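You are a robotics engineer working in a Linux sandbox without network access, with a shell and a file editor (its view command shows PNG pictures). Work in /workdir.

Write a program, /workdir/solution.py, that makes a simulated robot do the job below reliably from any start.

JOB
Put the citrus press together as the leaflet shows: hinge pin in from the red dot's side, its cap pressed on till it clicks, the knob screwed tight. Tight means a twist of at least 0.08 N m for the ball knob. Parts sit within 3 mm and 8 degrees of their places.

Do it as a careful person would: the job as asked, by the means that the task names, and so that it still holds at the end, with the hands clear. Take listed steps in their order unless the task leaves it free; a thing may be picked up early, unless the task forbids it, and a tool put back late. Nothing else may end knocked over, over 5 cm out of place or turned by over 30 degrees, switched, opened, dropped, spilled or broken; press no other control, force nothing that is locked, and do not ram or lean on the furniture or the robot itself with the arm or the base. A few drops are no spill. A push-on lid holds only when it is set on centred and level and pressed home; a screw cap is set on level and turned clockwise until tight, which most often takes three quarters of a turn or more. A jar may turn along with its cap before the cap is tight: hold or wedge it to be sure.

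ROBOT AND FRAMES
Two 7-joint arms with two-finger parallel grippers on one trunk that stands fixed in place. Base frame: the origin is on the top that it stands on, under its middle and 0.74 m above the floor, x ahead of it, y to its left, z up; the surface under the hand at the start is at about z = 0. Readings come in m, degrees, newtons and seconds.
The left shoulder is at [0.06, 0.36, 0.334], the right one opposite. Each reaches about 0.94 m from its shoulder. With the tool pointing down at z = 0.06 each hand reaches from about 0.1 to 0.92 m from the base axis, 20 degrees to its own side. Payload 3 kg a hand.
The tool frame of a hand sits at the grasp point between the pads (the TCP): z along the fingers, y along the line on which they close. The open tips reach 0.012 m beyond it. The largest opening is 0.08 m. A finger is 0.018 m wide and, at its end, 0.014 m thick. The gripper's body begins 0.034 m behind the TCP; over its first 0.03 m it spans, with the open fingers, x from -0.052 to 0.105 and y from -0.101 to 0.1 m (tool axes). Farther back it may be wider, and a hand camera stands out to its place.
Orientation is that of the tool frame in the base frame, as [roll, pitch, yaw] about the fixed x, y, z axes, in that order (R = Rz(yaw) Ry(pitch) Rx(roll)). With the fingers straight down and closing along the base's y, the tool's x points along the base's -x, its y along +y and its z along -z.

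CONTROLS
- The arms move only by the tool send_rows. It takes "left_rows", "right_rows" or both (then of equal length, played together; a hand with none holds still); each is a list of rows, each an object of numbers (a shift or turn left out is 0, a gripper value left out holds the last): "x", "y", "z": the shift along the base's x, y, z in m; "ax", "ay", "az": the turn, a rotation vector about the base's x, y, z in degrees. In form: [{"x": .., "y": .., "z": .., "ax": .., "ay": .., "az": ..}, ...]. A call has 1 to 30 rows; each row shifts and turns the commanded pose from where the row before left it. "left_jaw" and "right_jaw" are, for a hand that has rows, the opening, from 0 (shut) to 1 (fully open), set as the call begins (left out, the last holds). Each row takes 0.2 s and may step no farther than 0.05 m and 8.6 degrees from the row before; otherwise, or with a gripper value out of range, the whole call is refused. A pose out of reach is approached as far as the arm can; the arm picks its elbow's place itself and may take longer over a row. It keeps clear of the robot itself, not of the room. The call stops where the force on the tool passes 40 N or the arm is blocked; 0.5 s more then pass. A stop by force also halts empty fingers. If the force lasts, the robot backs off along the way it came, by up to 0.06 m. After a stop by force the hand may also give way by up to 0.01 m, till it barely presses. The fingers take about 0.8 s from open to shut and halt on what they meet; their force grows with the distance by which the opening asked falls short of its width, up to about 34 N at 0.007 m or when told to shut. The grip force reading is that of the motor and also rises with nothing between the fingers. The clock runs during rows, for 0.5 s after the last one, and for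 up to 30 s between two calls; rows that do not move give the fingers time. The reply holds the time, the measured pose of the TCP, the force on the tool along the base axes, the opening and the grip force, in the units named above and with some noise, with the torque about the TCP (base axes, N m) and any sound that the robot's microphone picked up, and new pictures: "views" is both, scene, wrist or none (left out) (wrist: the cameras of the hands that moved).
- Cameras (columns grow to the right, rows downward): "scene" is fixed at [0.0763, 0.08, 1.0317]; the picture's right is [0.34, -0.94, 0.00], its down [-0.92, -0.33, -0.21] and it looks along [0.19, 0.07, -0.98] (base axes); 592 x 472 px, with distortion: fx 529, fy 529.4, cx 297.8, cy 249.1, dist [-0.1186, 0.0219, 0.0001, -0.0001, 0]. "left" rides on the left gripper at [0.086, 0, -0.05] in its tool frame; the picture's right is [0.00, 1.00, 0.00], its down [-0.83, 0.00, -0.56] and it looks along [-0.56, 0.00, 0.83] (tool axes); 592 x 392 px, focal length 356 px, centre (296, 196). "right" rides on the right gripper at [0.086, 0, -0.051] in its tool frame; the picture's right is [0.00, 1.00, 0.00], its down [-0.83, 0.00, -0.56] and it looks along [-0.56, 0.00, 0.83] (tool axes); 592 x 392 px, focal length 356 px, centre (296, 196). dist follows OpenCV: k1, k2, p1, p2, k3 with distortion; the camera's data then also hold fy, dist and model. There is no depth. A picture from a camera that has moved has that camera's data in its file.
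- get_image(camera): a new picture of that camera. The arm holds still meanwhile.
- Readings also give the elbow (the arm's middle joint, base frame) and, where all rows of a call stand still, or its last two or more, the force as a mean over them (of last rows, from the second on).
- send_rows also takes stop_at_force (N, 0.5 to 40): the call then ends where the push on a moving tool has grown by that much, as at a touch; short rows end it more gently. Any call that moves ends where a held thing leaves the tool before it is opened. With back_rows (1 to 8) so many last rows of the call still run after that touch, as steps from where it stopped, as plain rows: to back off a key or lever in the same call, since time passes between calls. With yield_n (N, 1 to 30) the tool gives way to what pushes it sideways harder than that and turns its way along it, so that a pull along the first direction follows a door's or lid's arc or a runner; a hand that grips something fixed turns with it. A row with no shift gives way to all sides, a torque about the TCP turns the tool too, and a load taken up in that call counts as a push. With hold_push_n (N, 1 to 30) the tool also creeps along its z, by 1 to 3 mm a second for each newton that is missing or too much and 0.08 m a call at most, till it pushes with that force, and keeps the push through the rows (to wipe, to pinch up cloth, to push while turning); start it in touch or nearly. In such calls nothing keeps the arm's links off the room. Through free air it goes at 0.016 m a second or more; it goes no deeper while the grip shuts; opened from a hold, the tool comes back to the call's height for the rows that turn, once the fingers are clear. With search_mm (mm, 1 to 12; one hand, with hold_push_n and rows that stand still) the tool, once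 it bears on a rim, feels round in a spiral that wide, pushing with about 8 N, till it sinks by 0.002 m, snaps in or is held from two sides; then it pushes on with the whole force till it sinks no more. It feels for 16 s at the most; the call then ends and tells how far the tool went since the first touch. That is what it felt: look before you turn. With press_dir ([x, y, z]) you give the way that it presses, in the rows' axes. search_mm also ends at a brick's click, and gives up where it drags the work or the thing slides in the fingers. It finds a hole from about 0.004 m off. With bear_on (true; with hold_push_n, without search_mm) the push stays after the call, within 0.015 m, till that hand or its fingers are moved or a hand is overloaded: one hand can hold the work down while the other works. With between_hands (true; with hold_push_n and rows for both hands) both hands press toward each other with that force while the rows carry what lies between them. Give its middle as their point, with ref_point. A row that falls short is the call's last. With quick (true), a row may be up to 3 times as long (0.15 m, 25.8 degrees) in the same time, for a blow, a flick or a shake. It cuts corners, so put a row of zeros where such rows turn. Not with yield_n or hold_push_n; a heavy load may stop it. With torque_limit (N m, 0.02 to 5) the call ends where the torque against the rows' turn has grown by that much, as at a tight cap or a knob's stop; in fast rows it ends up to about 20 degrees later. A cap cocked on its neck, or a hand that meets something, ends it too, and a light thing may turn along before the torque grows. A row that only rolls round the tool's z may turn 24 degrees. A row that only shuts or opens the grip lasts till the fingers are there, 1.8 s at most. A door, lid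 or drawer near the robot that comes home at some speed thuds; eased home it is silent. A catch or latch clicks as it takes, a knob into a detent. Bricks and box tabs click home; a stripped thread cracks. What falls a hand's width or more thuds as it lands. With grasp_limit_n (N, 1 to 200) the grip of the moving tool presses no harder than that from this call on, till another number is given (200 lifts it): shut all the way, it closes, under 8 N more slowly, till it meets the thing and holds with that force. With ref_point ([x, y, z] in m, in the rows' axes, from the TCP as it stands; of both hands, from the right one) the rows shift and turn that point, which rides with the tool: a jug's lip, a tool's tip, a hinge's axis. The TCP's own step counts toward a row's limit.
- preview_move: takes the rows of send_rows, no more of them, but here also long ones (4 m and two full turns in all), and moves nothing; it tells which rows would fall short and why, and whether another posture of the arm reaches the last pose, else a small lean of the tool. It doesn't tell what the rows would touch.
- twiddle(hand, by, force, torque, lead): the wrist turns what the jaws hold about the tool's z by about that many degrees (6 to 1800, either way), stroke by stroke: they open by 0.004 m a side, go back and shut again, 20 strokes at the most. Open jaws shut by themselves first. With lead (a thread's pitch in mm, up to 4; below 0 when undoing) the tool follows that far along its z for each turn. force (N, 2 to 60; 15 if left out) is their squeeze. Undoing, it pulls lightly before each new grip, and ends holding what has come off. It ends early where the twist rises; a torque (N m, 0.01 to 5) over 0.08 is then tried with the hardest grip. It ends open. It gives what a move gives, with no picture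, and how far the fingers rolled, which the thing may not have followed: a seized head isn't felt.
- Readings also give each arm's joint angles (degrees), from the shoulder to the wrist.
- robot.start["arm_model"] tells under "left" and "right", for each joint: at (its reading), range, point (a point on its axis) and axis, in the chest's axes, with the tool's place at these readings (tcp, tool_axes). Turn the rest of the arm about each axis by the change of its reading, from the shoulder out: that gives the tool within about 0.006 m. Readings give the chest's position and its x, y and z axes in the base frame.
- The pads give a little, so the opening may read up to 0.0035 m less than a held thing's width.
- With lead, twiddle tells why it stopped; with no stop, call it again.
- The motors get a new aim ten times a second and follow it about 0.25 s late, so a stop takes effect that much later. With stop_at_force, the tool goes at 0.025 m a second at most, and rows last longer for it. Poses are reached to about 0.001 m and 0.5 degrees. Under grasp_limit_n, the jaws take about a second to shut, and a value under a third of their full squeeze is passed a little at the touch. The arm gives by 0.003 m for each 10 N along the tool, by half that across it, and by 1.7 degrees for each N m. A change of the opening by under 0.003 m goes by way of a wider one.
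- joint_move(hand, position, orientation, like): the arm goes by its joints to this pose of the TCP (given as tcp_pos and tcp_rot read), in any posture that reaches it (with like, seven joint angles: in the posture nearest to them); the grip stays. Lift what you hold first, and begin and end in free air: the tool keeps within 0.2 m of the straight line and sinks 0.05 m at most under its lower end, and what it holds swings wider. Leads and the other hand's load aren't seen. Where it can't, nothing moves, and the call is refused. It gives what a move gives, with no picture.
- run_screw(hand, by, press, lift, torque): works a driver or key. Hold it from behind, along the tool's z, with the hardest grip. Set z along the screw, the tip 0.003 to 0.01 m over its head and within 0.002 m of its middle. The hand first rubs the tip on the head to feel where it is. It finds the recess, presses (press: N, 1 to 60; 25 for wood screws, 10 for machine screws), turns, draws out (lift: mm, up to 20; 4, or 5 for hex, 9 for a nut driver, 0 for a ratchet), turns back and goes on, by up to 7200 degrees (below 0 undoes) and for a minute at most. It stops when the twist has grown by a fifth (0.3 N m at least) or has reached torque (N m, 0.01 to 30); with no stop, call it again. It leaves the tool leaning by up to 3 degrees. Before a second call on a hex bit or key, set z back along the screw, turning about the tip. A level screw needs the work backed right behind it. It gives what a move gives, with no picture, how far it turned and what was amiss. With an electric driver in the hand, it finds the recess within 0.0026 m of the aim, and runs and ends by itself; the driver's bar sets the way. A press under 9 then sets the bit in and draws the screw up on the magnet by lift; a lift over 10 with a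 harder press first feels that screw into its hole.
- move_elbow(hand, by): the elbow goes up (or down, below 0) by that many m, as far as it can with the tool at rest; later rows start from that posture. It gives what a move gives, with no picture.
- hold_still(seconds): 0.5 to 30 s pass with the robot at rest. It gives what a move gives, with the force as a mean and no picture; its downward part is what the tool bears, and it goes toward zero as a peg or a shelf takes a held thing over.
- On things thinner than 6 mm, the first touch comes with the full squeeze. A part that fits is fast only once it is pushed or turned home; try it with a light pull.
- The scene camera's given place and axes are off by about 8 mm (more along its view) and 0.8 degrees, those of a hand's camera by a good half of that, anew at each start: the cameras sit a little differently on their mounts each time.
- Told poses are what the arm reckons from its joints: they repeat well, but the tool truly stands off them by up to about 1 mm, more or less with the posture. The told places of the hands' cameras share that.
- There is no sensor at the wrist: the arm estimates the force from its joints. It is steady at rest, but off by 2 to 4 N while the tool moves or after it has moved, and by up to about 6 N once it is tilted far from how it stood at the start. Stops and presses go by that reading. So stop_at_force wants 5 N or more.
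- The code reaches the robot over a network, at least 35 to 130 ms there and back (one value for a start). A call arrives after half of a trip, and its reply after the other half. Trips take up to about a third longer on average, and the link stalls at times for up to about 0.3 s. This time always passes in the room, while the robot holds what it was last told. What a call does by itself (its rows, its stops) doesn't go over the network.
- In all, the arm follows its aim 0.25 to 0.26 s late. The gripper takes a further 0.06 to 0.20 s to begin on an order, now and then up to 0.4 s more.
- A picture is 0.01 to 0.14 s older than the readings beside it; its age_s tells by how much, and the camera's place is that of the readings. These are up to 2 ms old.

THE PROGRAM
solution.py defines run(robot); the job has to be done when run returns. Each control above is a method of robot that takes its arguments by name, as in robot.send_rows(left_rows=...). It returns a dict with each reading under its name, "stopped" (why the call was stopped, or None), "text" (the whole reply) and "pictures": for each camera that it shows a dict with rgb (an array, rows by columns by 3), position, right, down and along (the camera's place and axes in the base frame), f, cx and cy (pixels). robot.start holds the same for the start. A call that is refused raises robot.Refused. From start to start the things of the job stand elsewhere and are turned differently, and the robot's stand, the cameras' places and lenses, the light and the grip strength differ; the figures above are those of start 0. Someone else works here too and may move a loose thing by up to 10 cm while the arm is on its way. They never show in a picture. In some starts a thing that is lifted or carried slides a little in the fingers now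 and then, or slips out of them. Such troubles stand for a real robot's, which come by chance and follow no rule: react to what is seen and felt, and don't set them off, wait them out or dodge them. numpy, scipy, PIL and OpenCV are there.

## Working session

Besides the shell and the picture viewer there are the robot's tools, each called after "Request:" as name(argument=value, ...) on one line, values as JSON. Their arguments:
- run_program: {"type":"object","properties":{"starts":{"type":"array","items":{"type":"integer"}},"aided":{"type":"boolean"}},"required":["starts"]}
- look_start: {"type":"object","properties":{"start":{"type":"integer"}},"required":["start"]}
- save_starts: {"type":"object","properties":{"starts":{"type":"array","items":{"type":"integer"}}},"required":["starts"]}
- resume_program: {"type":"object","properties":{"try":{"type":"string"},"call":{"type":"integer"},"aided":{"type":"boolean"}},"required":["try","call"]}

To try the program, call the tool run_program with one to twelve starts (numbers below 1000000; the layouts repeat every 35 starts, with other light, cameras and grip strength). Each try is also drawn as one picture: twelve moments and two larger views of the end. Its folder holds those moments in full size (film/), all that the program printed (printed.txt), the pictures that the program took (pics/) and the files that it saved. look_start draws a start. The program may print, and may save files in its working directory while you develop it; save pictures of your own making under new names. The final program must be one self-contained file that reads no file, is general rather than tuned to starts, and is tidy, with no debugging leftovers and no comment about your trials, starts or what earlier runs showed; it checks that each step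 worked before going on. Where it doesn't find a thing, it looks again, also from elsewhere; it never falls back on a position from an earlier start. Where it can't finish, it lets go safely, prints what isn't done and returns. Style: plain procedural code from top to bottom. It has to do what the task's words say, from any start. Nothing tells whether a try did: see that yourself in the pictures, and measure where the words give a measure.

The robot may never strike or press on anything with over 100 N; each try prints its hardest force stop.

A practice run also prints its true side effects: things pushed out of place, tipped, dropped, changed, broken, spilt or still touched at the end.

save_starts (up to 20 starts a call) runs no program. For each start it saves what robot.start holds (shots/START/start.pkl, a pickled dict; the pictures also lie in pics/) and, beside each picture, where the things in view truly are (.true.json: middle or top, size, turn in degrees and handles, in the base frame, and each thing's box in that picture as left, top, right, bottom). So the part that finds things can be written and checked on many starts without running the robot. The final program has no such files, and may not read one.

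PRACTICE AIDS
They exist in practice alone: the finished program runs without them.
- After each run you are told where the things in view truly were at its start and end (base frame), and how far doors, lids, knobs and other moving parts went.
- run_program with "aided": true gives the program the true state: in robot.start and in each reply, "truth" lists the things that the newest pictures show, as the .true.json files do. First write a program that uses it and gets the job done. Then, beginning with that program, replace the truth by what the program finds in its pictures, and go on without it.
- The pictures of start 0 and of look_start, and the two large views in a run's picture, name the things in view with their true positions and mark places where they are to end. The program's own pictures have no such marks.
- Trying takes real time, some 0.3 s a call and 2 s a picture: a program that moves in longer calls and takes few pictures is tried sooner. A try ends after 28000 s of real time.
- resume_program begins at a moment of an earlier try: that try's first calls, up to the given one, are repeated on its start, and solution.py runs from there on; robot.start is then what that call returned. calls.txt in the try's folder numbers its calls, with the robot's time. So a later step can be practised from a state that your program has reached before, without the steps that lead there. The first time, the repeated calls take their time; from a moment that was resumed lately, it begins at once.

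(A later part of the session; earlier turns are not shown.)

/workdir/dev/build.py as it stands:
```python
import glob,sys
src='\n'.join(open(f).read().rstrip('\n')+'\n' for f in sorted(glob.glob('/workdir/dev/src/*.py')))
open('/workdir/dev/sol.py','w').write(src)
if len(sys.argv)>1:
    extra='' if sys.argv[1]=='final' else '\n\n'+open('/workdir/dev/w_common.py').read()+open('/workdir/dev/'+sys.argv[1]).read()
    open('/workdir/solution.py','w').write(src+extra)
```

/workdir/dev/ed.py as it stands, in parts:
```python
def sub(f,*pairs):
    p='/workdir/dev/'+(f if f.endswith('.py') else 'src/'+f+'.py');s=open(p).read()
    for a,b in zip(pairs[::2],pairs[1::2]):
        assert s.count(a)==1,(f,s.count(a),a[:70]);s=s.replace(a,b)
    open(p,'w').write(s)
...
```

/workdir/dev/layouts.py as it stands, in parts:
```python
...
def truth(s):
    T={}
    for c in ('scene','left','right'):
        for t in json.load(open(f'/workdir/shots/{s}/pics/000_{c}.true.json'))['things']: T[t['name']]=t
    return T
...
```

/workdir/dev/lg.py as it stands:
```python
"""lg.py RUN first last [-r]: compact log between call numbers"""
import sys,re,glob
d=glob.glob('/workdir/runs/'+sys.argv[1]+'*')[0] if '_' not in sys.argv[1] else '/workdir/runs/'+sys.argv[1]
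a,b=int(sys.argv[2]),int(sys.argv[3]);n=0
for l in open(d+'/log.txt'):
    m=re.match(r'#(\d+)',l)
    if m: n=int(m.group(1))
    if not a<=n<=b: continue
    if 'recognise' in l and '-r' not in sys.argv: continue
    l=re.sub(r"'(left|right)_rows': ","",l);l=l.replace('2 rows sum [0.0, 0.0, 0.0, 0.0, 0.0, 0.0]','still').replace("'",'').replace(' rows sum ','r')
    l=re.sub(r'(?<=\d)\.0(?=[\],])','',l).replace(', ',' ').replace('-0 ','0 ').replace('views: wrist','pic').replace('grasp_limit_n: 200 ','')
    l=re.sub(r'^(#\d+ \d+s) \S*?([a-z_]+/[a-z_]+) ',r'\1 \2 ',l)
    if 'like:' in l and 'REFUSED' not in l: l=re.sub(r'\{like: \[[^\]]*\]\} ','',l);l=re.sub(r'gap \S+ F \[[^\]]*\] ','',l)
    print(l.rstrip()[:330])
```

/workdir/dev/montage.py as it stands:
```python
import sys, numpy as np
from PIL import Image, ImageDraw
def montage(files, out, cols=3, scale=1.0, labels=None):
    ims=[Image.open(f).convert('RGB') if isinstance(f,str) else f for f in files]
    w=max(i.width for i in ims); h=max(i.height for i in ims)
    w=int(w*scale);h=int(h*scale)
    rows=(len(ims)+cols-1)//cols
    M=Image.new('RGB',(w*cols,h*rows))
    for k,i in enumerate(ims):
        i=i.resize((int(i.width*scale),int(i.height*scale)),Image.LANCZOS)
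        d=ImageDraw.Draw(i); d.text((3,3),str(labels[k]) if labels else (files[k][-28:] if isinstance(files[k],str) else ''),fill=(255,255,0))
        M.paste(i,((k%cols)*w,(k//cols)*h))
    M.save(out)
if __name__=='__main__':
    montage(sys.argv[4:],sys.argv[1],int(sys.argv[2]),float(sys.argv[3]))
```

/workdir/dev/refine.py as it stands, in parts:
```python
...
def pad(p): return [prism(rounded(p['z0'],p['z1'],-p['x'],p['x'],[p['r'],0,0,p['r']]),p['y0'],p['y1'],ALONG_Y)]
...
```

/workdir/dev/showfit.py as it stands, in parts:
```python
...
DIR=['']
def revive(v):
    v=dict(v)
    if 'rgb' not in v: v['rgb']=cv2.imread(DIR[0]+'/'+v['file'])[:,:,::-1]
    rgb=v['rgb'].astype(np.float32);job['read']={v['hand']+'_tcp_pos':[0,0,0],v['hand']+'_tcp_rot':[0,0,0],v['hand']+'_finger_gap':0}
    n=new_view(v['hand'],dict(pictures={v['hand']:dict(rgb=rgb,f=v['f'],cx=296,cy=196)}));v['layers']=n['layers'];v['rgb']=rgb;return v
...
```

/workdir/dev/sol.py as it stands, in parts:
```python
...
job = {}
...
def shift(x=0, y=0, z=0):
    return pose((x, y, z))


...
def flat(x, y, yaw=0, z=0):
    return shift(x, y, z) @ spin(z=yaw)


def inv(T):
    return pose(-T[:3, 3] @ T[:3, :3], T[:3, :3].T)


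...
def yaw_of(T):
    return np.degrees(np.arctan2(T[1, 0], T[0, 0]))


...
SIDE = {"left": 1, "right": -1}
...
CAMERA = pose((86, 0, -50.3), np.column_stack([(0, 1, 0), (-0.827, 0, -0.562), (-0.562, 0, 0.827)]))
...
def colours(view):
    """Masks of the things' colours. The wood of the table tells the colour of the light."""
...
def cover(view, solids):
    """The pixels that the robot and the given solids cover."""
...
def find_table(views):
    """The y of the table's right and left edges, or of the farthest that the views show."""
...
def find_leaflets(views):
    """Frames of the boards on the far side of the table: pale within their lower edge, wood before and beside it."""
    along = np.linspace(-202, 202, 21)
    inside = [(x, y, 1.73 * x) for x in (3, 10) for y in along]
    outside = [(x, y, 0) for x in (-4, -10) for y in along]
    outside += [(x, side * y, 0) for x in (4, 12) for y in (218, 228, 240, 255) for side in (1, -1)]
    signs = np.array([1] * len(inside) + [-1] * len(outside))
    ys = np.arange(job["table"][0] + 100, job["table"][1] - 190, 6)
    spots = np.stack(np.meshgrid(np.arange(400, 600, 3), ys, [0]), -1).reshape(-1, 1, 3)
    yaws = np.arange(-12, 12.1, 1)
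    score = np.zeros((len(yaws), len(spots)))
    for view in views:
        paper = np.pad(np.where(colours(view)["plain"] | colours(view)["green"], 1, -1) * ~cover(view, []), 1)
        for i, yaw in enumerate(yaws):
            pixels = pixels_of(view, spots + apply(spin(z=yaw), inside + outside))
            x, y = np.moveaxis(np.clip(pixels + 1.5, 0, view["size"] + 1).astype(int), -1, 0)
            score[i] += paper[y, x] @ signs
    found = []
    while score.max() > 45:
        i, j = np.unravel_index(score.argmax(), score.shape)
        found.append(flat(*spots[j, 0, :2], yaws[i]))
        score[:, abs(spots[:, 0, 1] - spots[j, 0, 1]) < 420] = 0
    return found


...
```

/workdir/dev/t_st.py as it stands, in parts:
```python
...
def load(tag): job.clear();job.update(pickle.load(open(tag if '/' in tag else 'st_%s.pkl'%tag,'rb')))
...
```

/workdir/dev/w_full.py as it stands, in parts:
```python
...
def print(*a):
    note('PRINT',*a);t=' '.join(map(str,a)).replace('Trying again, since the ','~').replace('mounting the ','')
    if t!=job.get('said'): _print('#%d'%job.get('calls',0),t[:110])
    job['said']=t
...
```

View /workdir/dev/m1.png

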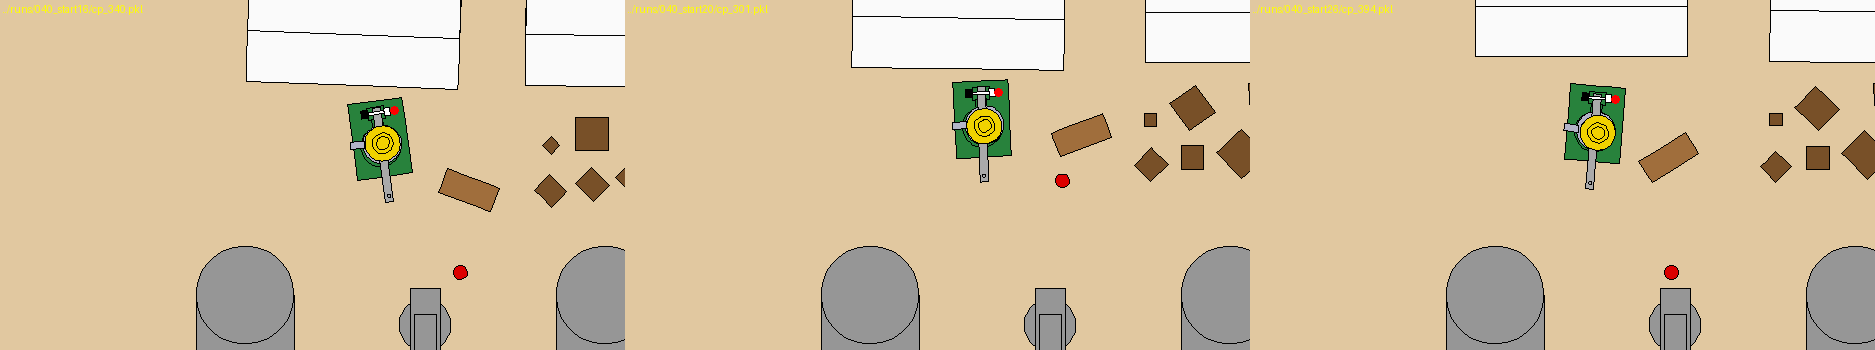

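```bash
cd /workdir/dev; python3 lg.py 040_start15 394 412 | cut -c1-420; python3 lg.py 040_start15 470 493 | cut -c1-420; cat showfit.py
```

```text
#394 767s swing/hop r -> [183.6 61.4 139.5] J [26 10 50 141 -29 47 -136]
#395 768s swing/hop r -> [270.4 46.4 245.9] J [43 -11 25 145 -25 42 -105]
#396 770s swing/hop r -> [307.6 15.6 385.6] J [61 -31 -2 150 -20 37 -74]
#397 772s swing/hop r -> [267.6 -38.7 241.3] J [86 -32 -38 165 -2 29 -28]
#398 774s swing/hop r -> [382.3 0.7 242.1] J [92 -8 -46 141 6 41 -43]
#399 775s swing/hop r -> [458.3 67.9 246.6] J [92 17 -48 116 16 53 -59]
#400 776s look_at_load/look r {still pic} -> [458.2 67.7 246.4] gap 26.0 F [-3.6 0 -1.4]
   FIT161 check_grip {knob: [-0.04 0 -0.07 0 0 -0]} {knob: 0.2}
   FIT162 check_grip {knob: [0.48 0 -2.8 -0.01 -0.4 0.01]} {knob: 0.82}
   FIT163 check_grip {knob: [0.48 0 -2.8 -0.01 -0.4 0.01]} {knob: 0.82}
   FIT164 check_stand {slack: [-0.01 0 0.54 0.06 -0.03 0] stand: [0.71 0.03 0 0 0 -0.24] cup: [-0.22 0.02 0 0 0 -0] funnel: [-0.11 -0.28 0.02 0.04 -0.02 -0.88] reamer: [-0.06 0.12 0.01 0.01 0 0] lever: [-1.49 -1.34 -0.91 0.04 -0.52 -0.09] pin: [0.44 0 0 0 0.01 -0.01]} {stand: 0.67 cup: 0.24 funnel: 0.3 reamer: 0.34 lever: 0.67 p
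#401 778s mount/move r {2r[-2.2 22.7 -23.1 -1.7 0.1 -0.2]} -> [455.8 90.3 223.9] gap 26.0 F [-3.1 -1.1 -0.2]
#402 780s look_at_load/look r {still pic} -> [455.6 90.2 223.9] gap 26.0 F [-3.3 -1.2 -0.5]
   FIT165 check_grip {knob: [0.01 0 0 0 -0.01 0]} {knob: 0.8}
   FIT166 check_grip {knob: [0.21 0 -0.16 0.01 -0.37 0.01]} {knob: 0.82}
   FIT167 check_grip {knob: [0.21 0 -0.16 0.01 -0.4 0.01]} {knob: 0.82}
   FIT168 check_stand {slack: [0.01 0 -0.24 0.02 0.03 0] stand: [-0.16 -0.15 0 0 0 0.24] cup: [0.97 0.9 0 0 0 -0] funnel: [-0.24 -0.03 0 0.02 -0.01 1.06] reamer: [0.08 -0.04 0 0 0 -0] lever: [-0.31 -0.22 -0.26 -0.02 -0.07 -0.04] pin: [-0.26 0 0 0 0 -0]} {stand: 0.69 cup: 0.3 funnel: 0.25 reamer: 0.3 lever: 0.55 pin: 0.27 cap: 0.
#403 782s lower_in/move r {2r[0.3 0.5 -41.8 0 -0.1 0.2]} -> [455.6 91.7 182.6] gap 26.0 F [-1.8 -0.8 1.9]
#404 783s look_at_load/look r {still pic} -> [455.6 91.6 182.7] gap 26.0 F [-2.2 -0.9 1.5]
   FIT169 check_grip {knob: [0.01 0 0 0 -0.01 0]} {knob: 0.82}
   FIT170 check_grip {knob: [0.19 -0.01 -0.14 0 -0.29 -0]} {knob: 0.79}
   FIT171 check_grip {knob: [0.2 -0.01 -0.15 0 -0.32 -0]} {knob: 0.79}
   FIT172 check_stand {slack: [0.03 0.05 -0.43 -0.01 0 0.02] stand: [-0.02 0.03 0 0 0 -0.17] cup: [1.92 -0.16 0 0 0 -0] funnel: [-0.29 -0.28 0.03 0.04 -0.04 -0.44] reamer: [0.01 -0.01 0 0 0 0] lever: [-0.42 -0.07 -0.03 0.67 0.04 -1.09]} {stand: 0.6 cup: 0.23 funnel: 0.28 reamer: 0.14 lever: 0.44 pin: 0 cap: 0.0}
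#405 785s lower_in/feel r {2r[0.1 -0.5 -5.8 0 0 -0.2] stop_at_force: 10} -> [456.7 91.9 182.4] gap 26.0 F [-1.8 -0.7 1.9] stopped in row 2 (right hand): the force on the tool changed by as much as was asked; the commanded pose now lies on the rows line as far along as the tool got stopped in row 2 (right hand): the force on the 
PRINT Trying again since the knob stopped 6 mm from its place.
#406 787s back_out/move r {7r[1.6 -23.8 64.2 1.7 0 0]} -> [457.3 66.7 245.7] gap 26.0 F [-1.7 0.3 -0.4]
== advance knob checkpoint 406
  >> plan_put knob right mounts=False cost=0.0 tilt=- cpu 1
#407 789s swing/hop l -> [171.2 883.6 443] J [-71 -5 -7 108 0 77 0]
#408 793s swing/hop r -> [391 285 124.4] J [60 45 4 82 -1 53 63]
#409 794s look_at_load/look r {still pic} -> [391 285 124.7] gap 26.0 F [-1.3 -0.9 1]
   FIT173 check_grip {knob: [0.02 0 -0.04 0 0.01 0]} {knob: 0.81}
   FIT174 check_grip {knob: [0.27 0.01 -0.25 -0.03 -0.24 -0]} {knob: 0.81}
   FIT175 check_grip {knob: [0.28 0.01 -0.25 -0.03 -0.32 -0]} {knob: 0.81}
#410 796s set_down/move r {5r[0.2 0 -90.1 -0.1 0 0]} -> [391.5 285 34.5] gap 26.0 F [-4 0.7 -2.4]
#411 798s set_down/move r {6r[0.1 0 -20.1 0 0 0]} -> [391.7 284.8 16] gap 26.0 F [-1.3 -0.1 2.7]
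#412 799s let_go/jaws r {still right_jaw: 0.4875} -> [391.8 284.8 14.6] gap 39.0 F [-1 0.3 -0.7]
#470 907s fetch/look r {still pic} -> [391.5 284.7 73.3] gap 46.0 F [-0.8 -1.9 -1.4]
   FIT209 locate {knob: [-0.24 0.1 0 0 0 0.79] slack: [0 0 -0.22 0 0 -0]} {knob: 0.89}
#471 909s fetch/move r {2r[0.1 0 -29.8 0 -0.1 0.9]} -> [391.8 285 43.6] gap 46.0 F [-1.8 -1.7 -0.1]
#472 911s fetch/feel r {7r[-0.1 0.1 -25.1 0 -0.1 0.1] stop_at_force: 10} -> [391.4 284.9 18.2] gap 46.0 F [-2.1 -0.1 -0.5]
#473 912s fetch/jaws r {still right_jaw: 0.0} -> [391.7 285 18.6] gap 26.2 F [-2.5 -0.3 0.3]
#474 913s fetch/move r {3r[0 0 10 0 0 -0.1]} -> [391.1 285 28.3] gap 26.2 F [-3 -1.2 0.5]
#475 914s fetch/move r {2r[0.2 0.1 45.1 -0.1 0 -0.1]} -> [391 285.2 73.8] gap 26.2 F [-2.3 -2.1 -1.1]
#476 915s look_at_load/look r {still pic} -> [391.1 285.2 73.7] gap 26.2 F [-2.1 -2.1 -1]
   FIT210 check_grip {knob: [0.26 -0.01 0.25 0.01 0.02 -0]} {knob: 0.77}
   FIT211 check_grip {knob: [1.54 -0.02 -0.69 0.11 -1.65 0]} {knob: 0.8}
   FIT212 check_grip {knob: [1.54 -0.02 -0.69 0.11 -1.64 -0]} {knob: 0.8}
#477 918s swing/hop r -> [487.1 175.6 222.5] J [55 32 -4 88 -3 64 -111]
#478 920s swing/hop r -> [522.1 33.7 361.7] J [52 14 -12 95 1 78 -47]
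#479 922s swing/hop r -> [453.1 67.9 247.6] J [48 11 -1 118 0 51 -33]
#480 923s look_at_load/look r {still pic} -> [453.3 67.9 247.8] gap 26.2 F [-1.8 -0.2 -0.2]
   FIT213 check_grip {knob: [-0.02 0 0.05 0.01 -0.11 0]} {knob: 0.81}
   FIT214 check_grip {knob: [-0.17 0.05 0.33 0.06 -1.63 0.02]} {knob: 0.78}
   FIT215 check_grip {knob: [-0.18 0.06 0.35 0.06 -1.67 0.02]} {knob: 0.77}
   FIT216 check_stand {slack: [-0.01 0.01 0.19 0.02 -0.02 0] stand: [0.44 0.31 0 0 0 0.1] cup: [-0.29 0.08 0 0 0 0] funnel: [0.17 -0.08 0 0.01 0.03 1.75] reamer: [0.03 0 0 0 0 0] lever: [-0.24 -0.41 -0.36 -0.24 -0.26 0.47]} {stand: 0.63 cup: 0.44 funnel: 0.28 reamer: 0.38 lever: 0.55 pin: 0 cap: 0.0}
#481 925s mount/move r {2r[3.3 21.9 -19 -0.1 -0.2 0.3]} -> [456.9 90.8 228.4] gap 26.2 F [-0.9 -0.4 -0.9]
#482 926s look_at_load/look r {still pic} -> [456.9 90.4 228.4] gap 26.2 F [-0.6 -0.2 -1.1]
   FIT217 check_grip {knob: [-0.01 0 0.03 0.01 -0.12 0]} {knob: 0.8}
   FIT218 check_grip {knob: [1.05 -0.02 -0.81 0.05 -1.63 0]} {knob: 0.81}
   FIT219 check_grip {knob: [-0.19 0.06 0.32 0.05 -1.48 0.01]} {knob: 0.78}
   FIT220 check_stand {slack: [0 0 0.16 0.02 -0.03 0] stand: [0.01 0.15 0 0 0 -0.01] cup: [1.16 0.88 0 0 0 -0] funnel: [0.29 -0.11 0 0.01 0.04 1.26] reamer: [0.04 -0.01 0 0 0 0] lever: [0.28 0.05 -0.11 -0.19 0.11 0.15]} {stand: 0.67 cup: 0.32 funnel: 0.26 reamer: 0.31 lever: 0.49 pin: 0 cap: 0.0}
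#483 928s lower_in/move r {2r[-0.2 -0.1 -42.1 0 0 0.1]} -> [456.4 89.9 186.7] gap 26.2 F [-0.7 0.2 -0.4]
#484 929s look_at_load/look r {still pic} -> [456.3 89.8 186.5] gap 26.2 F [-1.3 0.2 0.2]
   FIT221 check_grip {knob: [0.01 0 0.04 0.01 -0.07 0]} {knob: 0.78}
   FIT222 check_grip {knob: [0.82 -0.05 -0.59 0.06 -1.26 -0.01]} {knob: 0.81}
   FIT223 check_grip {knob: [-0.19 0.04 0.36 0.05 -1.28 0.01]} {knob: 0.81}
   FIT224 check_stand {slack: [0.17 0.02 -0.08 0.01 -0.02 -0] stand: [-0.12 0.01 0 0 0 -0.05] cup: [1.09 1.59 0 0 0 -0] funnel: [0.03 -0.19 0.01 0.02 0.01 -0.13] lever: [-0.78 0.6 -0.13 0.04 0.01 -0.6]} {stand: 0.69 cup: 0.44 funnel: 0.29 reamer: 0 lever: 0.4 pin: 0 cap: 0.0}
#485 931s lower_in/feel r {3r[-0.1 -0.2 -6 0 0 0] stop_at_force: 10} -> [456.6 89.6 180.1] gap 26.2 F [-0.1 -0.1 -0.7]
#486 932s let_go/jaws r {still right_jaw: 0.4875} -> [456.5 89.7 180.2] gap 39.1 F [-0.8 -0.5 -1]
#487 996s mount/screw_knob r {by: 1080 force: 15 torque: 0.16 lead: 1.0} -> [455.9 89.2 178.9] gap 41.4 F [-0.9 -0.6 1.4]  fingers rolled: 1040.0 strokes: 7
#488 1058s mount/screw_knob r {by: 1080 force: 15 torque: 0.16 lead: 1.0} -> [456.4 88 176.7] gap 41.4 F [-1.7 0 -2.1]  fingers rolled: 890.0 strokes: 6
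#489 1093s mount/screw_knob r {by: 1080 force: 15 torque: 0.16 lead: 1.0} -> [456.9 87.4 176.7] gap 41.6 F [-1.9 -0.9 1.3] the twist at the wrist rose to the torque asked for fingers rolled: 246.0 strokes: 4 stopped: the twist at the wrist rose to the torque asked for
#490 1094s back_out/move r {4r[0 0 55 0 0 0]} -> [457.3 87 231.8] gap 41.6 F [-1.9 -0.5 -0.1]
#491 1095s shows_in_place/look r {still pic} -> [457.2 87.2 231.6] gap 41.6 F [-1.9 -0.5 0.2]
   FIT225 check_stand {slack: [-0.01 0.01 0.07 -0.02 0 0] stand: [0.1 0.63 0 0 0 -0.05] cup: [-0.61 1.2 0 0 0 0] funnel: [0.08 -0.03 0 -0.01 0 -0.09] reamer: [0.02 -0.03 0 0 0 -0] lever: [0.2 -0.61 -0.08 0.06 0.04 0.62] pin: [-0.41 0 0 0 0 0] cap: [-2.41 0 0 0 0.03 -0.01] knob: [-0.33 -0.31 -1.86 0.09 -0.09 0]} {stand: 0.69 cup:
  >> shows_in_place knob True [[-0.1 -0.6 -1.9] [0.2 0 -0]] cpu 1
#492 1098s swing/hop r -> [590.9 -306.4 351.2] J [-3 -2 10 118 -6 66 -32]
#493 1100s swing/hop r -> [420.4 -610.7 464.9] J [-34 -22 -1 122 0 80 0]
PRINT The citrus press is put together.
import sys,pickle
from sol import *
from PIL import Image
from montage import montage
DIR=['']
def revive(v):
    v=dict(v)
    if 'rgb' not in v: v['rgb']=cv2.imread(DIR[0]+'/'+v['file'])[:,:,::-1]
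    rgb=v['rgb'].astype(np.float32);job['read']={v['hand']+'_tcp_pos':[0,0,0],v['hand']+'_tcp_rot':[0,0,0],v['hand']+'_finger_gap':0}
    n=new_view(v['hand'],dict(pictures={v['hand']:dict(rgb=rgb,f=v['f'],cx=296,cy=196)}));v['layers']=n['layers'];v['rgb']=rgb;return v
def draw(v,state,names,k=1,crop=None):
    im=cv2.resize(v['rgb'].astype(np.uint8),None,fx=k,fy=k,interpolation=cv2.INTER_CUBIC)
    for name in names:
        for P,N,F in edges_of(v,state,name):
            uv=project(v,P);d,w=find_edges(v,uv,N,1)
            for u,dd,ww in zip(uv,d,w): cv2.circle(im,tuple(np.round(((u+0.5)*k-0.5)*16).astype(int)),13,(0,255,255) if abs(dd)<1.2 and ww>.3 else (255,0,255),-1,cv2.LINE_AA,4)
    if crop: im=im[int(crop[1]*k):int(crop[3]*k),int(crop[0]*k):int(crop[2]*k)]
    return Image.fromarray(im)
if __name__=='__main__':
    import glob
    DIR[0]='/workdir/runs/'+sys.argv[1];F=pickle.load(open(DIR[0]+'/fits.pkl','rb'));k=float(sys.argv[2]);ims=[];lab=[]
    for a in sys.argv[3:]:
        i,*c=a.split(':');views,names,spread,widths,s0,(st,seen)=F[int(i)]
        for v in views: ims.append(draw(revive(v),st,names,k,[int(x) for x in c[0].split(',')] if c else None));lab.append(i)
    montage(ims,'/workdir/dev/m1.png',min(len(ims),max(1,1900//max(i.width for i in ims))),1,lab)
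```

```bash
cd /workdir/dev; python3 showfit.py 040_start15 1.5 164 168 172 216 220 224
```

```text
(no output)
```

View /workdir/dev/m1.png

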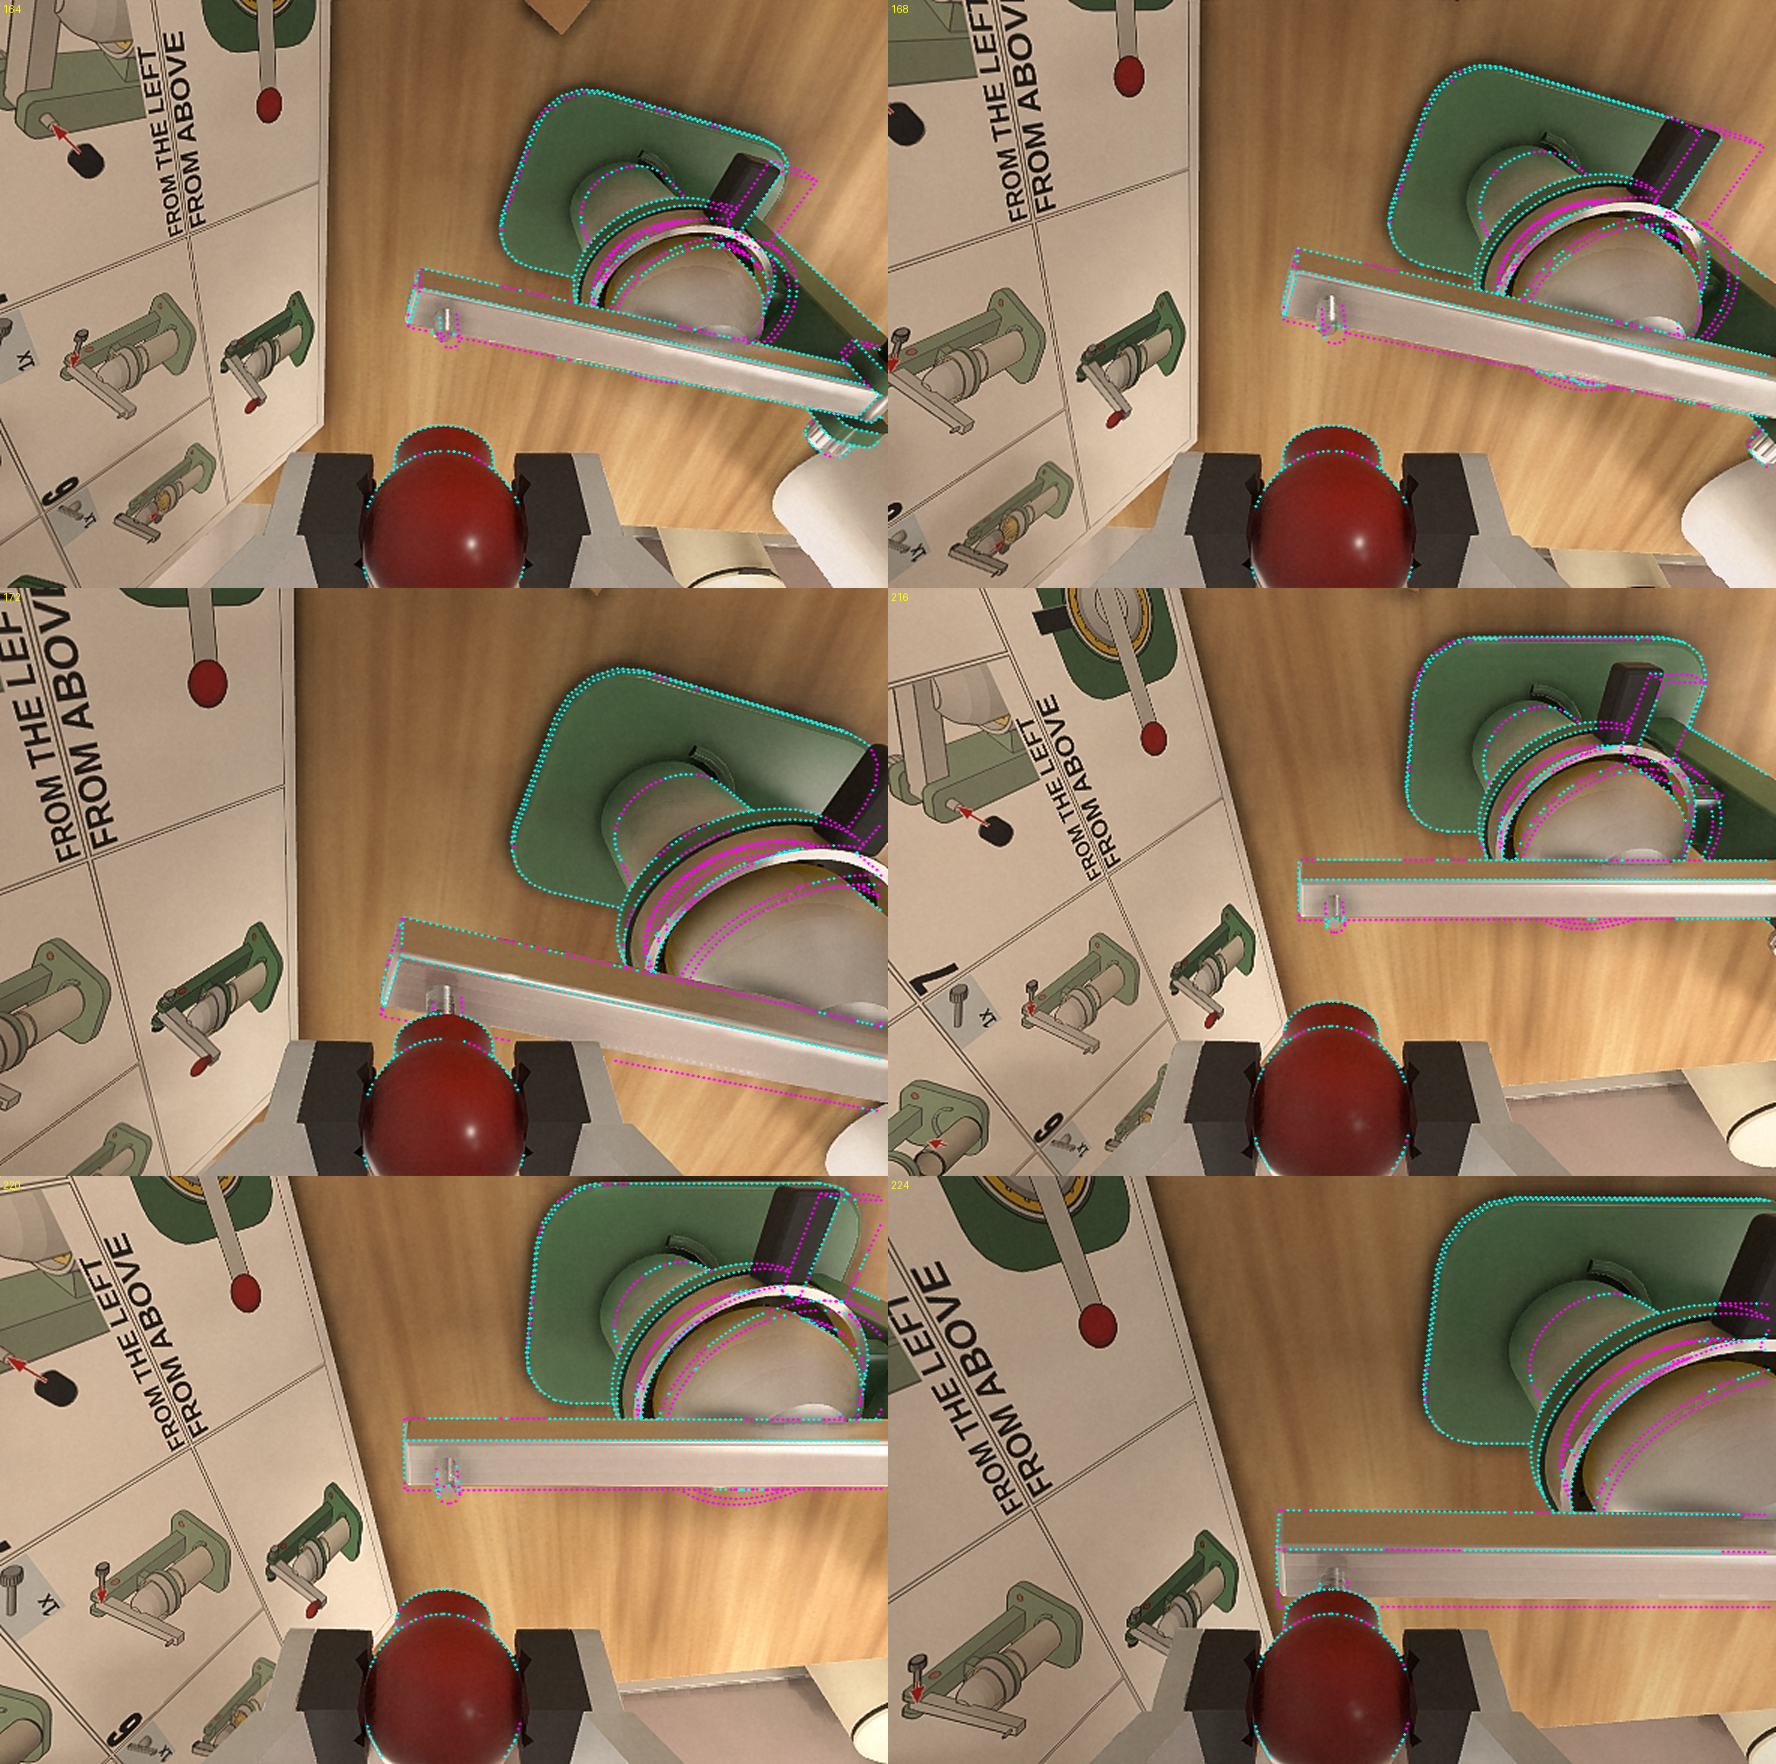

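```bash
cd /workdir/dev; python3 lg.py 040_start18 0 40 -r | grep -v swing | cut -c1-200; python3 lg.py 040_start24 0 40 -r | grep -v swing | cut -c1-200; python3 - <<'EOF'
from montage import montage
from PIL import Image
import glob,re
ims=[];lab=[]
for s in (18,24):
    fs=sorted(glob.glob('../runs/040_start%d/v_*.png'%s),key=lambda f:int(re.findall(r'\d+',f)[-1]))[:6]
    for f in fs: ims.append(Image.open(f));lab.append(f[-18:])
montage(ims,'m1.png',3,1,lab)
EOF
```

```text
#1 1s back_out/move l {1r[0 0 11.1 0 0 0]} -> [476.5 468 359.9] gap 79.9 F [-0.6 -0.7 0]
#2 2s back_out/move r {2r[0 0 22.2 0 0 0]} -> [584.6 44.1 359.7] gap 79.9 F [0.5 0.5 -1.2]
#7 9s look_down/look r {still pic} -> [261.5 -59.6 410] gap 79.9 F [-0.1 1.8 -0.2]
#9 12s look_down/look r {still pic} -> [421.5 -170.3 410.5] gap 79.9 F [-0.4 2.2 0]
#15 23s look_down/look l {still pic} -> [421.2 199.8 409.7] gap 79.9 F [-0.3 -1.6 0.5]
#17 25s look_down/look l {still pic} -> [261.5 230.3 409.8] gap 79.9 F [0.5 -1.5 1.8]
#19 28s look_down/look l {still pic} -> [351.9 559.9 409.9] gap 79.9 F [-0.9 -1.8 1.2]
  >> find_table [-570 437] cpu 0
  >> find_leaflets [[400 -32 0 9] [520 -452 0 0]] cpu 8
#23 47s look_down/look l {still pic} -> [261.6 -59.6 410.3] gap 79.9 F [0.3 -2.3 -0.8]
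#30 61s look_down/look r {still pic} -> [416.1 -190.4 410.2] gap 79.9 F [0.4 0.7 0]
#37 77s look_down/look l {still pic} -> [415.9 179.5 409.9] gap 79.9 F [-0.5 -0.6 0.6]
#39 81s look_down/look l {still pic} -> [261.3 229.7 410.5] gap 79.9 F [0 -1.8 0.9]
#1 2s back_out/move l {6r[0 0 89.4 0 0 0]} -> [516.1 429.5 359.7] gap 80.0 F [-1.1 0.5 -2.7]
#2 2s back_out/move r {1r[0 0 10.5 0 0 0]} -> [604.4 -29.7 360.2] gap 80.0 F [-2 -0.7 -0.5]
#7 10s look_down/look r {still pic} -> [261.5 -60.1 410.4] gap 80.0 F [-0.4 0.9 -1.1]
#9 13s look_down/look r {still pic} -> [421.6 -169.7 409.9] gap 80.0 F [0.5 -0.2 0.5]
#15 23s look_down/look l {still pic} -> [420.9 200.7 410.8] gap 80.0 F [-0.4 -0.4 -0.1]
#17 26s look_down/look l {still pic} -> [262.2 229.8 410.5] gap 80.0 F [-1.1 -0.2 0.9]
#19 29s look_down/look l {still pic} -> [352 559.8 410.2] gap 80.0 F [-1.1 -1.3 0.5]
  >> find_table [-574 490] cpu 0
  >> find_leaflets [[400 120 0 -2] [529 -384 0 -1]] cpu 8
#23 45s look_down/look l {still pic} -> [261.9 -59.5 409.9] gap 80.0 F [0.2 -1.9 1.6]
#30 56s look_down/look r {still pic} -> [415.6 -190.7 410] gap 80.0 F [1 -0.9 0.1]
#37 68s look_down/look l {still pic} -> [416 179.5 410.3] gap 80.0 F [-0.1 0.5 1.1]
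#39 71s look_down/look l {still pic} -> [261.6 230.6 409.7] gap 80.0 F [-1.6 -2.3 -1.7]
```

View /workdir/dev/m1.png

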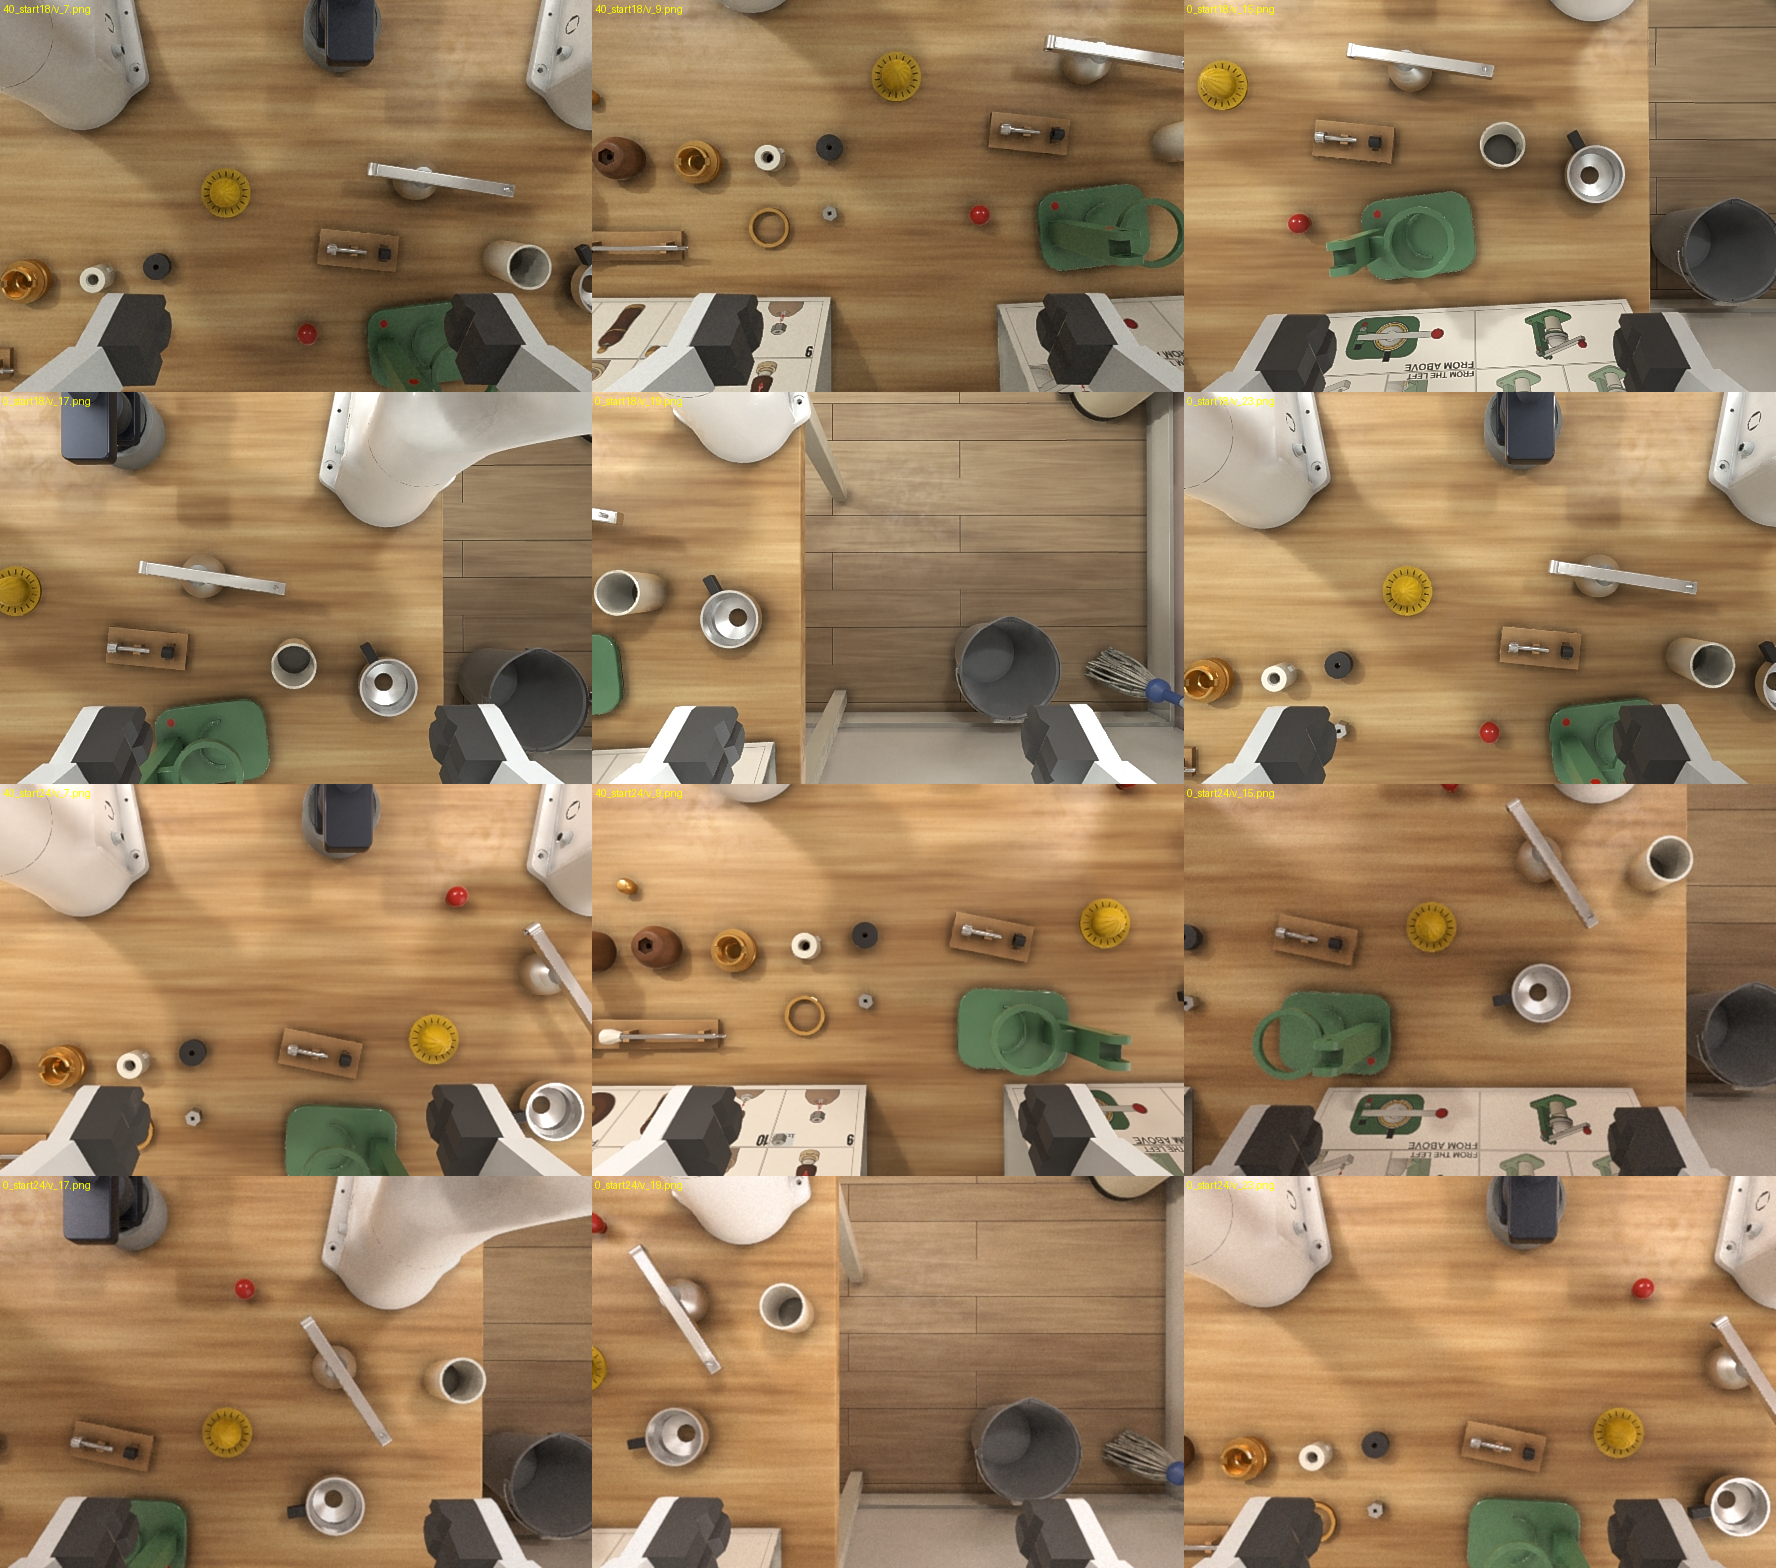

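```bash
cd /workdir/dev; cat layouts.py; cat ed.py; ls ../runs | tr '\n' ' '; cat > t_leaf.py <<'EOF'
import glob,pickle,sys,re,time
from offline import *
import showfit
def first_views(d,n=5):
    showfit.DIR[0]=d
    return [showfit.revive(v) for c,v in pickle.load(open(d+'/views.pkl','rb'))[:n]]
def runs(*tags): return [d for t in tags for d in sorted(glob.glob('/workdir/runs/%s*'%t)) if glob.glob(d+'/views.pkl')]
if __name__=='__main__':
  for d in runs(*sys.argv[1:]):
    s=int(d.split('start')[1])%35
    L=[t for t in layouts.truth(s).values() if t['name']=='citrus press leaflet'][0];L=flat(*np.array(L['centre'][:2])*1e3,L['yaw']+90)@shift(-96.5)
    job.clear();job.update(eye={h:inv(CAMERA) for h in SIDE});V=first_views(d);job['table']=find_table(V);t=time.time()
    print(d[-12:],np.round([*L[:2,3],yaw_of(L)]),[np.round([*T[:2,3],yaw_of(T)]).tolist() for T in find_leaflets(V)],job.get('sc'),round(time.time()-t))
EOF
```

```text
import json,pickle,numpy as np,glob
NAMES=['green press stand','juice cup','juice funnel','reamer cone','press lever','hinge pin','pin cap','ball knob','pin rest','citrus press leaflet']
def truth(s):
    T={}
    for c in ('scene','left','right'):
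        for t in json.load(open(f'/workdir/shots/{s}/pics/000_{c}.true.json'))['things']: T[t['name']]=t
    return T
def start(s): return pickle.load(open(f'/workdir/shots/{s}/start.pkl','rb'))
STARTS=[s for s in range(35) if s!=13]
if __name__=='__main__':
  for s in STARTS:
    T=truth(s); d=start(s)
    def f(n,y=True):
        if n not in T: return '      -       '
        t=T[n]; return '%4d,%4d'%(t['centre'][0]*1000,t['centre'][1]*1000)+(',%4d'%t['yaw'] if y else '')
    print('%2d'%s,'S',f(NAMES[0]),'C',f(NAMES[1],0),'F',f(NAMES[2]),'R',f(NAMES[3],0),'L',f(NAMES[4]),'P',f(NAMES[5]),'K',f(NAMES[7],0),'Lf',f(NAMES[9],0))
  for s in STARTS:
    d=start(s);p=d['pictures']
    print(s,np.round(d['left_tcp_pos'],2),np.round(d['right_tcp_pos'],2),'cam',np.round(p['scene']['position'],2),int(p['scene']['f']),p['scene']['rgb'].shape[:2],int(p['left']['f']),int(p['right']['f']),p['left']['rgb'].shape[:2],d['chest position'],d['arm_model']['left']['point'][0], 'dist' in p['left'])
def sub(f,*pairs):
    p='/workdir/dev/'+(f if f.endswith('.py') else 'src/'+f+'.py');s=open(p).read()
    for a,b in zip(pairs[::2],pairs[1::2]):
        assert s.count(a)==1,(f,s.count(a),a[:70]);s=s.replace(a,b)
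    open(p,'w').write(s)
def fn(f,name,new):
    """replace a top-level function"""
    import re
    p='/workdir/dev/src/'+f+'.py';s=open(p).read();m=re.search(r'^def %s\(.*?(?=^\S|\Z)'%name,s,re.S|re.M);assert m,name
    tail=m.group(0)[len(m.group(0).rstrip('\n')):]
    open(p,'w').write(s[:m.start()]+(new.strip('\n')+tail if new else '')+s[m.end():])
003_start5 004_start0 005_start28 006_start0 007_start0 008_start0 008_start2 008_start5 009_start2 009_start5 010_start5 011_start2 012_start1 012_start12 012_start15 012_start2 012_start22 012_start24 012_start28 012_start33 012_start4 012_start5 012_start6 012_start9 013_start4 014_start12 015_start12 016_start12 017_start12 018_start12 019_start12 020_start12 021_start32 022_start32 023_start32 024_start32 025_start32 026_start32 027_start32 028_start12 029_start12 030_start12 031_start0 031_start1 031_start2 031_start3 031_start6 031_start7 032_start0 032_start1 032_start2 032_start3 032_start4 032_start5 032_start6 032_start7 033_start1 033_start10 033_start11 033_start12 033_start14 033_start2 033_start4 033_start5 033_start6 033_start7 033_start8 033_start9 034_start34 035_start34 036_start34 037_start34 038_start34 039_start14 040_start15 040_start16 040_start17 040_start18 040_start19 040_start20 040_start21 040_start22 040_start23 040_start24 040_start25 040_start26 
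```

```bash
cd /workdir/dev; python3 - <<'EOF'
from ed import *
sub('i_find','''    inside = [(x, y, 1.73 * x) for x in (3, 10) for y in along]
''','''    inside = [(x, y, 1.73 * x) for x in (3, 10, 25) for y in along]
''','''        paper = np.pad(np.where(colours(view)["plain"] | colours(view)["green"], 1, -1) * ~cover(view, []), 1)
''','''        paper = np.pad(np.where(colours(view)["plain"], 1, -1) * ~cover(view, []) * ~colours(view)["green"], 1)
''','''        found.append(flat(*spots[j, 0, :2], yaws[i]))
''','''        found.append(flat(*spots[j, 0, :2], yaws[i]));job.setdefault('sc',[]).append(int(score.max()))
''','while score.max() > 45:','while score.max() > 25:')
EOF
python3 build.py; (python3 t_leaf.py 040 > o1.txt &  python3 t_leaf.py 033 031 > o2.txt; wait); cat o1.txt o2.txt
```

```text
/040_start15 [522. 109.  -3.] [[520.0, 108.0, -3.0], [526.0, -414.0, -1.0]] [185, 74] 13
/040_start16 [481. 150.  -2.] [[481.0, 144.0, -2.0], [478.0, -396.0, -1.0]] [298, 105] 11
/040_start17 [532. 183.   0.] [[526.0, 180.0, 0.0], [526.0, -384.0, -1.0]] [149, 90] 13
/040_start18 [529. 193.   3.] [[532.0, 190.0, 3.0], [520.0, -398.0, 0.0]] [130, 74] 11
/040_start19 [534. 330.   0.] [[526.0, 326.0, 0.0], [526.0, -208.0, 2.0]] [166, 118] 16
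/040_start20 [514. 185.   0.] [[514.0, 184.0, -1.0], [526.0, -368.0, 0.0]] [172, 90] 14
/040_start21 [484. 149.   0.] [[487.0, 148.0, 0.0], [481.0, -374.0, 0.0]] [263, 120] 14
/040_start22 [530. 391.  -1.] [[523.0, 388.0, -1.0], [526.0, -194.0, 0.0]] [168, 133] 17
/040_start23 [457. 142.   2.] [[460.0, 143.0, 3.0], [487.0, -391.0, -1.0]] [333, 102] 15
/040_start24 [526. 203.   0.] [[526.0, 198.0, 0.0], [526.0, -402.0, 0.0]] [167, 88] 16
/040_start25 [532. 119.   2.] [[529.0, 114.0, 2.0], [529.0, -390.0, 0.0]] [158, 83] 14
/040_start26 [537. 192.   1.] [[538.0, 198.0, 0.0], [529.0, -378.0, -1.0]] [151, 93] 15
s/033_start1 [526. 243.   0.] [[523.0, 240.0, -1.0], [520.0, -366.0, -1.0]] [167, 110] 13
/033_start10 [488. 204.   0.] [[487.0, 206.0, 1.0], [478.0, -394.0, 0.0]] [264, 107] 13
/033_start11 [505. 237.  -8.] [[508.0, 230.0, -8.0], [532.0, -412.0, -1.0]] [202, 83] 14
/033_start12 [521. 186.  -2.] [[523.0, 188.0, -3.0], [523.0, -376.0, 0.0]] [167, 90] 14
/033_start14 [528. 140.   0.] [[529.0, 134.0, 0.0], [526.0, -418.0, -1.0]] [152, 75] 13
s/033_start2 [476. 436.   1.] [[472.0, 437.0, 1.0], [478.0, -163.0, 0.0]] [233, 211] 17
s/033_start4 [502. 469.   0.] [[508.0, 474.0, -1.0], [529.0, -108.0, 0.0]] [164, 138] 18
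s/033_start5 [463. 200.   1.] [[463.0, 192.0, 2.0], [475.0, -414.0, -1.0]] [321, 109] 15
s/033_start6 [496.  85.   1.] [[490.0, 86.0, 2.0], [529.0, -436.0, -1.0]] [249, 71] 13
s/033_start7 [469. 175.  -1.] [[466.0, 168.0, -1.0], [472.0, -414.0, 0.0]] [310, 106] 14
s/033_start8 [461.  43.   1.] [[451.0, 48.0, 1.0], [469.0, -450.0, 0.0]] [334, 101] 14
s/033_start9 [528. 190.   0.] [[523.0, 186.0, -1.0], [523.0, -384.0, -1.0]] [147, 92] 15
s/031_start0 [527.  82.   1.] [[523.0, 76.0, 1.0], [523.0, -416.0, 0.0]] [178, 71] 13
s/031_start1 [526. 243.   0.] [[520.0, 239.0, 0.0], [520.0, -355.0, -1.0]] [167, 108] 15
s/031_start2 [476. 436.   1.] [[481.0, -163.0, 0.0], [472.0, 437.0, 1.0]] [231, 231] 17
s/031_start3 [528. 318.  -3.] [[523.0, 320.0, -3.0], [532.0, -304.0, 0.0]] [162, 95] 16
s/031_start6 [496.  85.   1.] [[490.0, 84.0, 2.0], [526.0, -420.0, -1.0]] [249, 72] 13
s/031_start7 [469. 175.  -1.] [[466.0, 170.0, -1.0], [475.0, -370.0, -1.0]] [302, 107] 14
```

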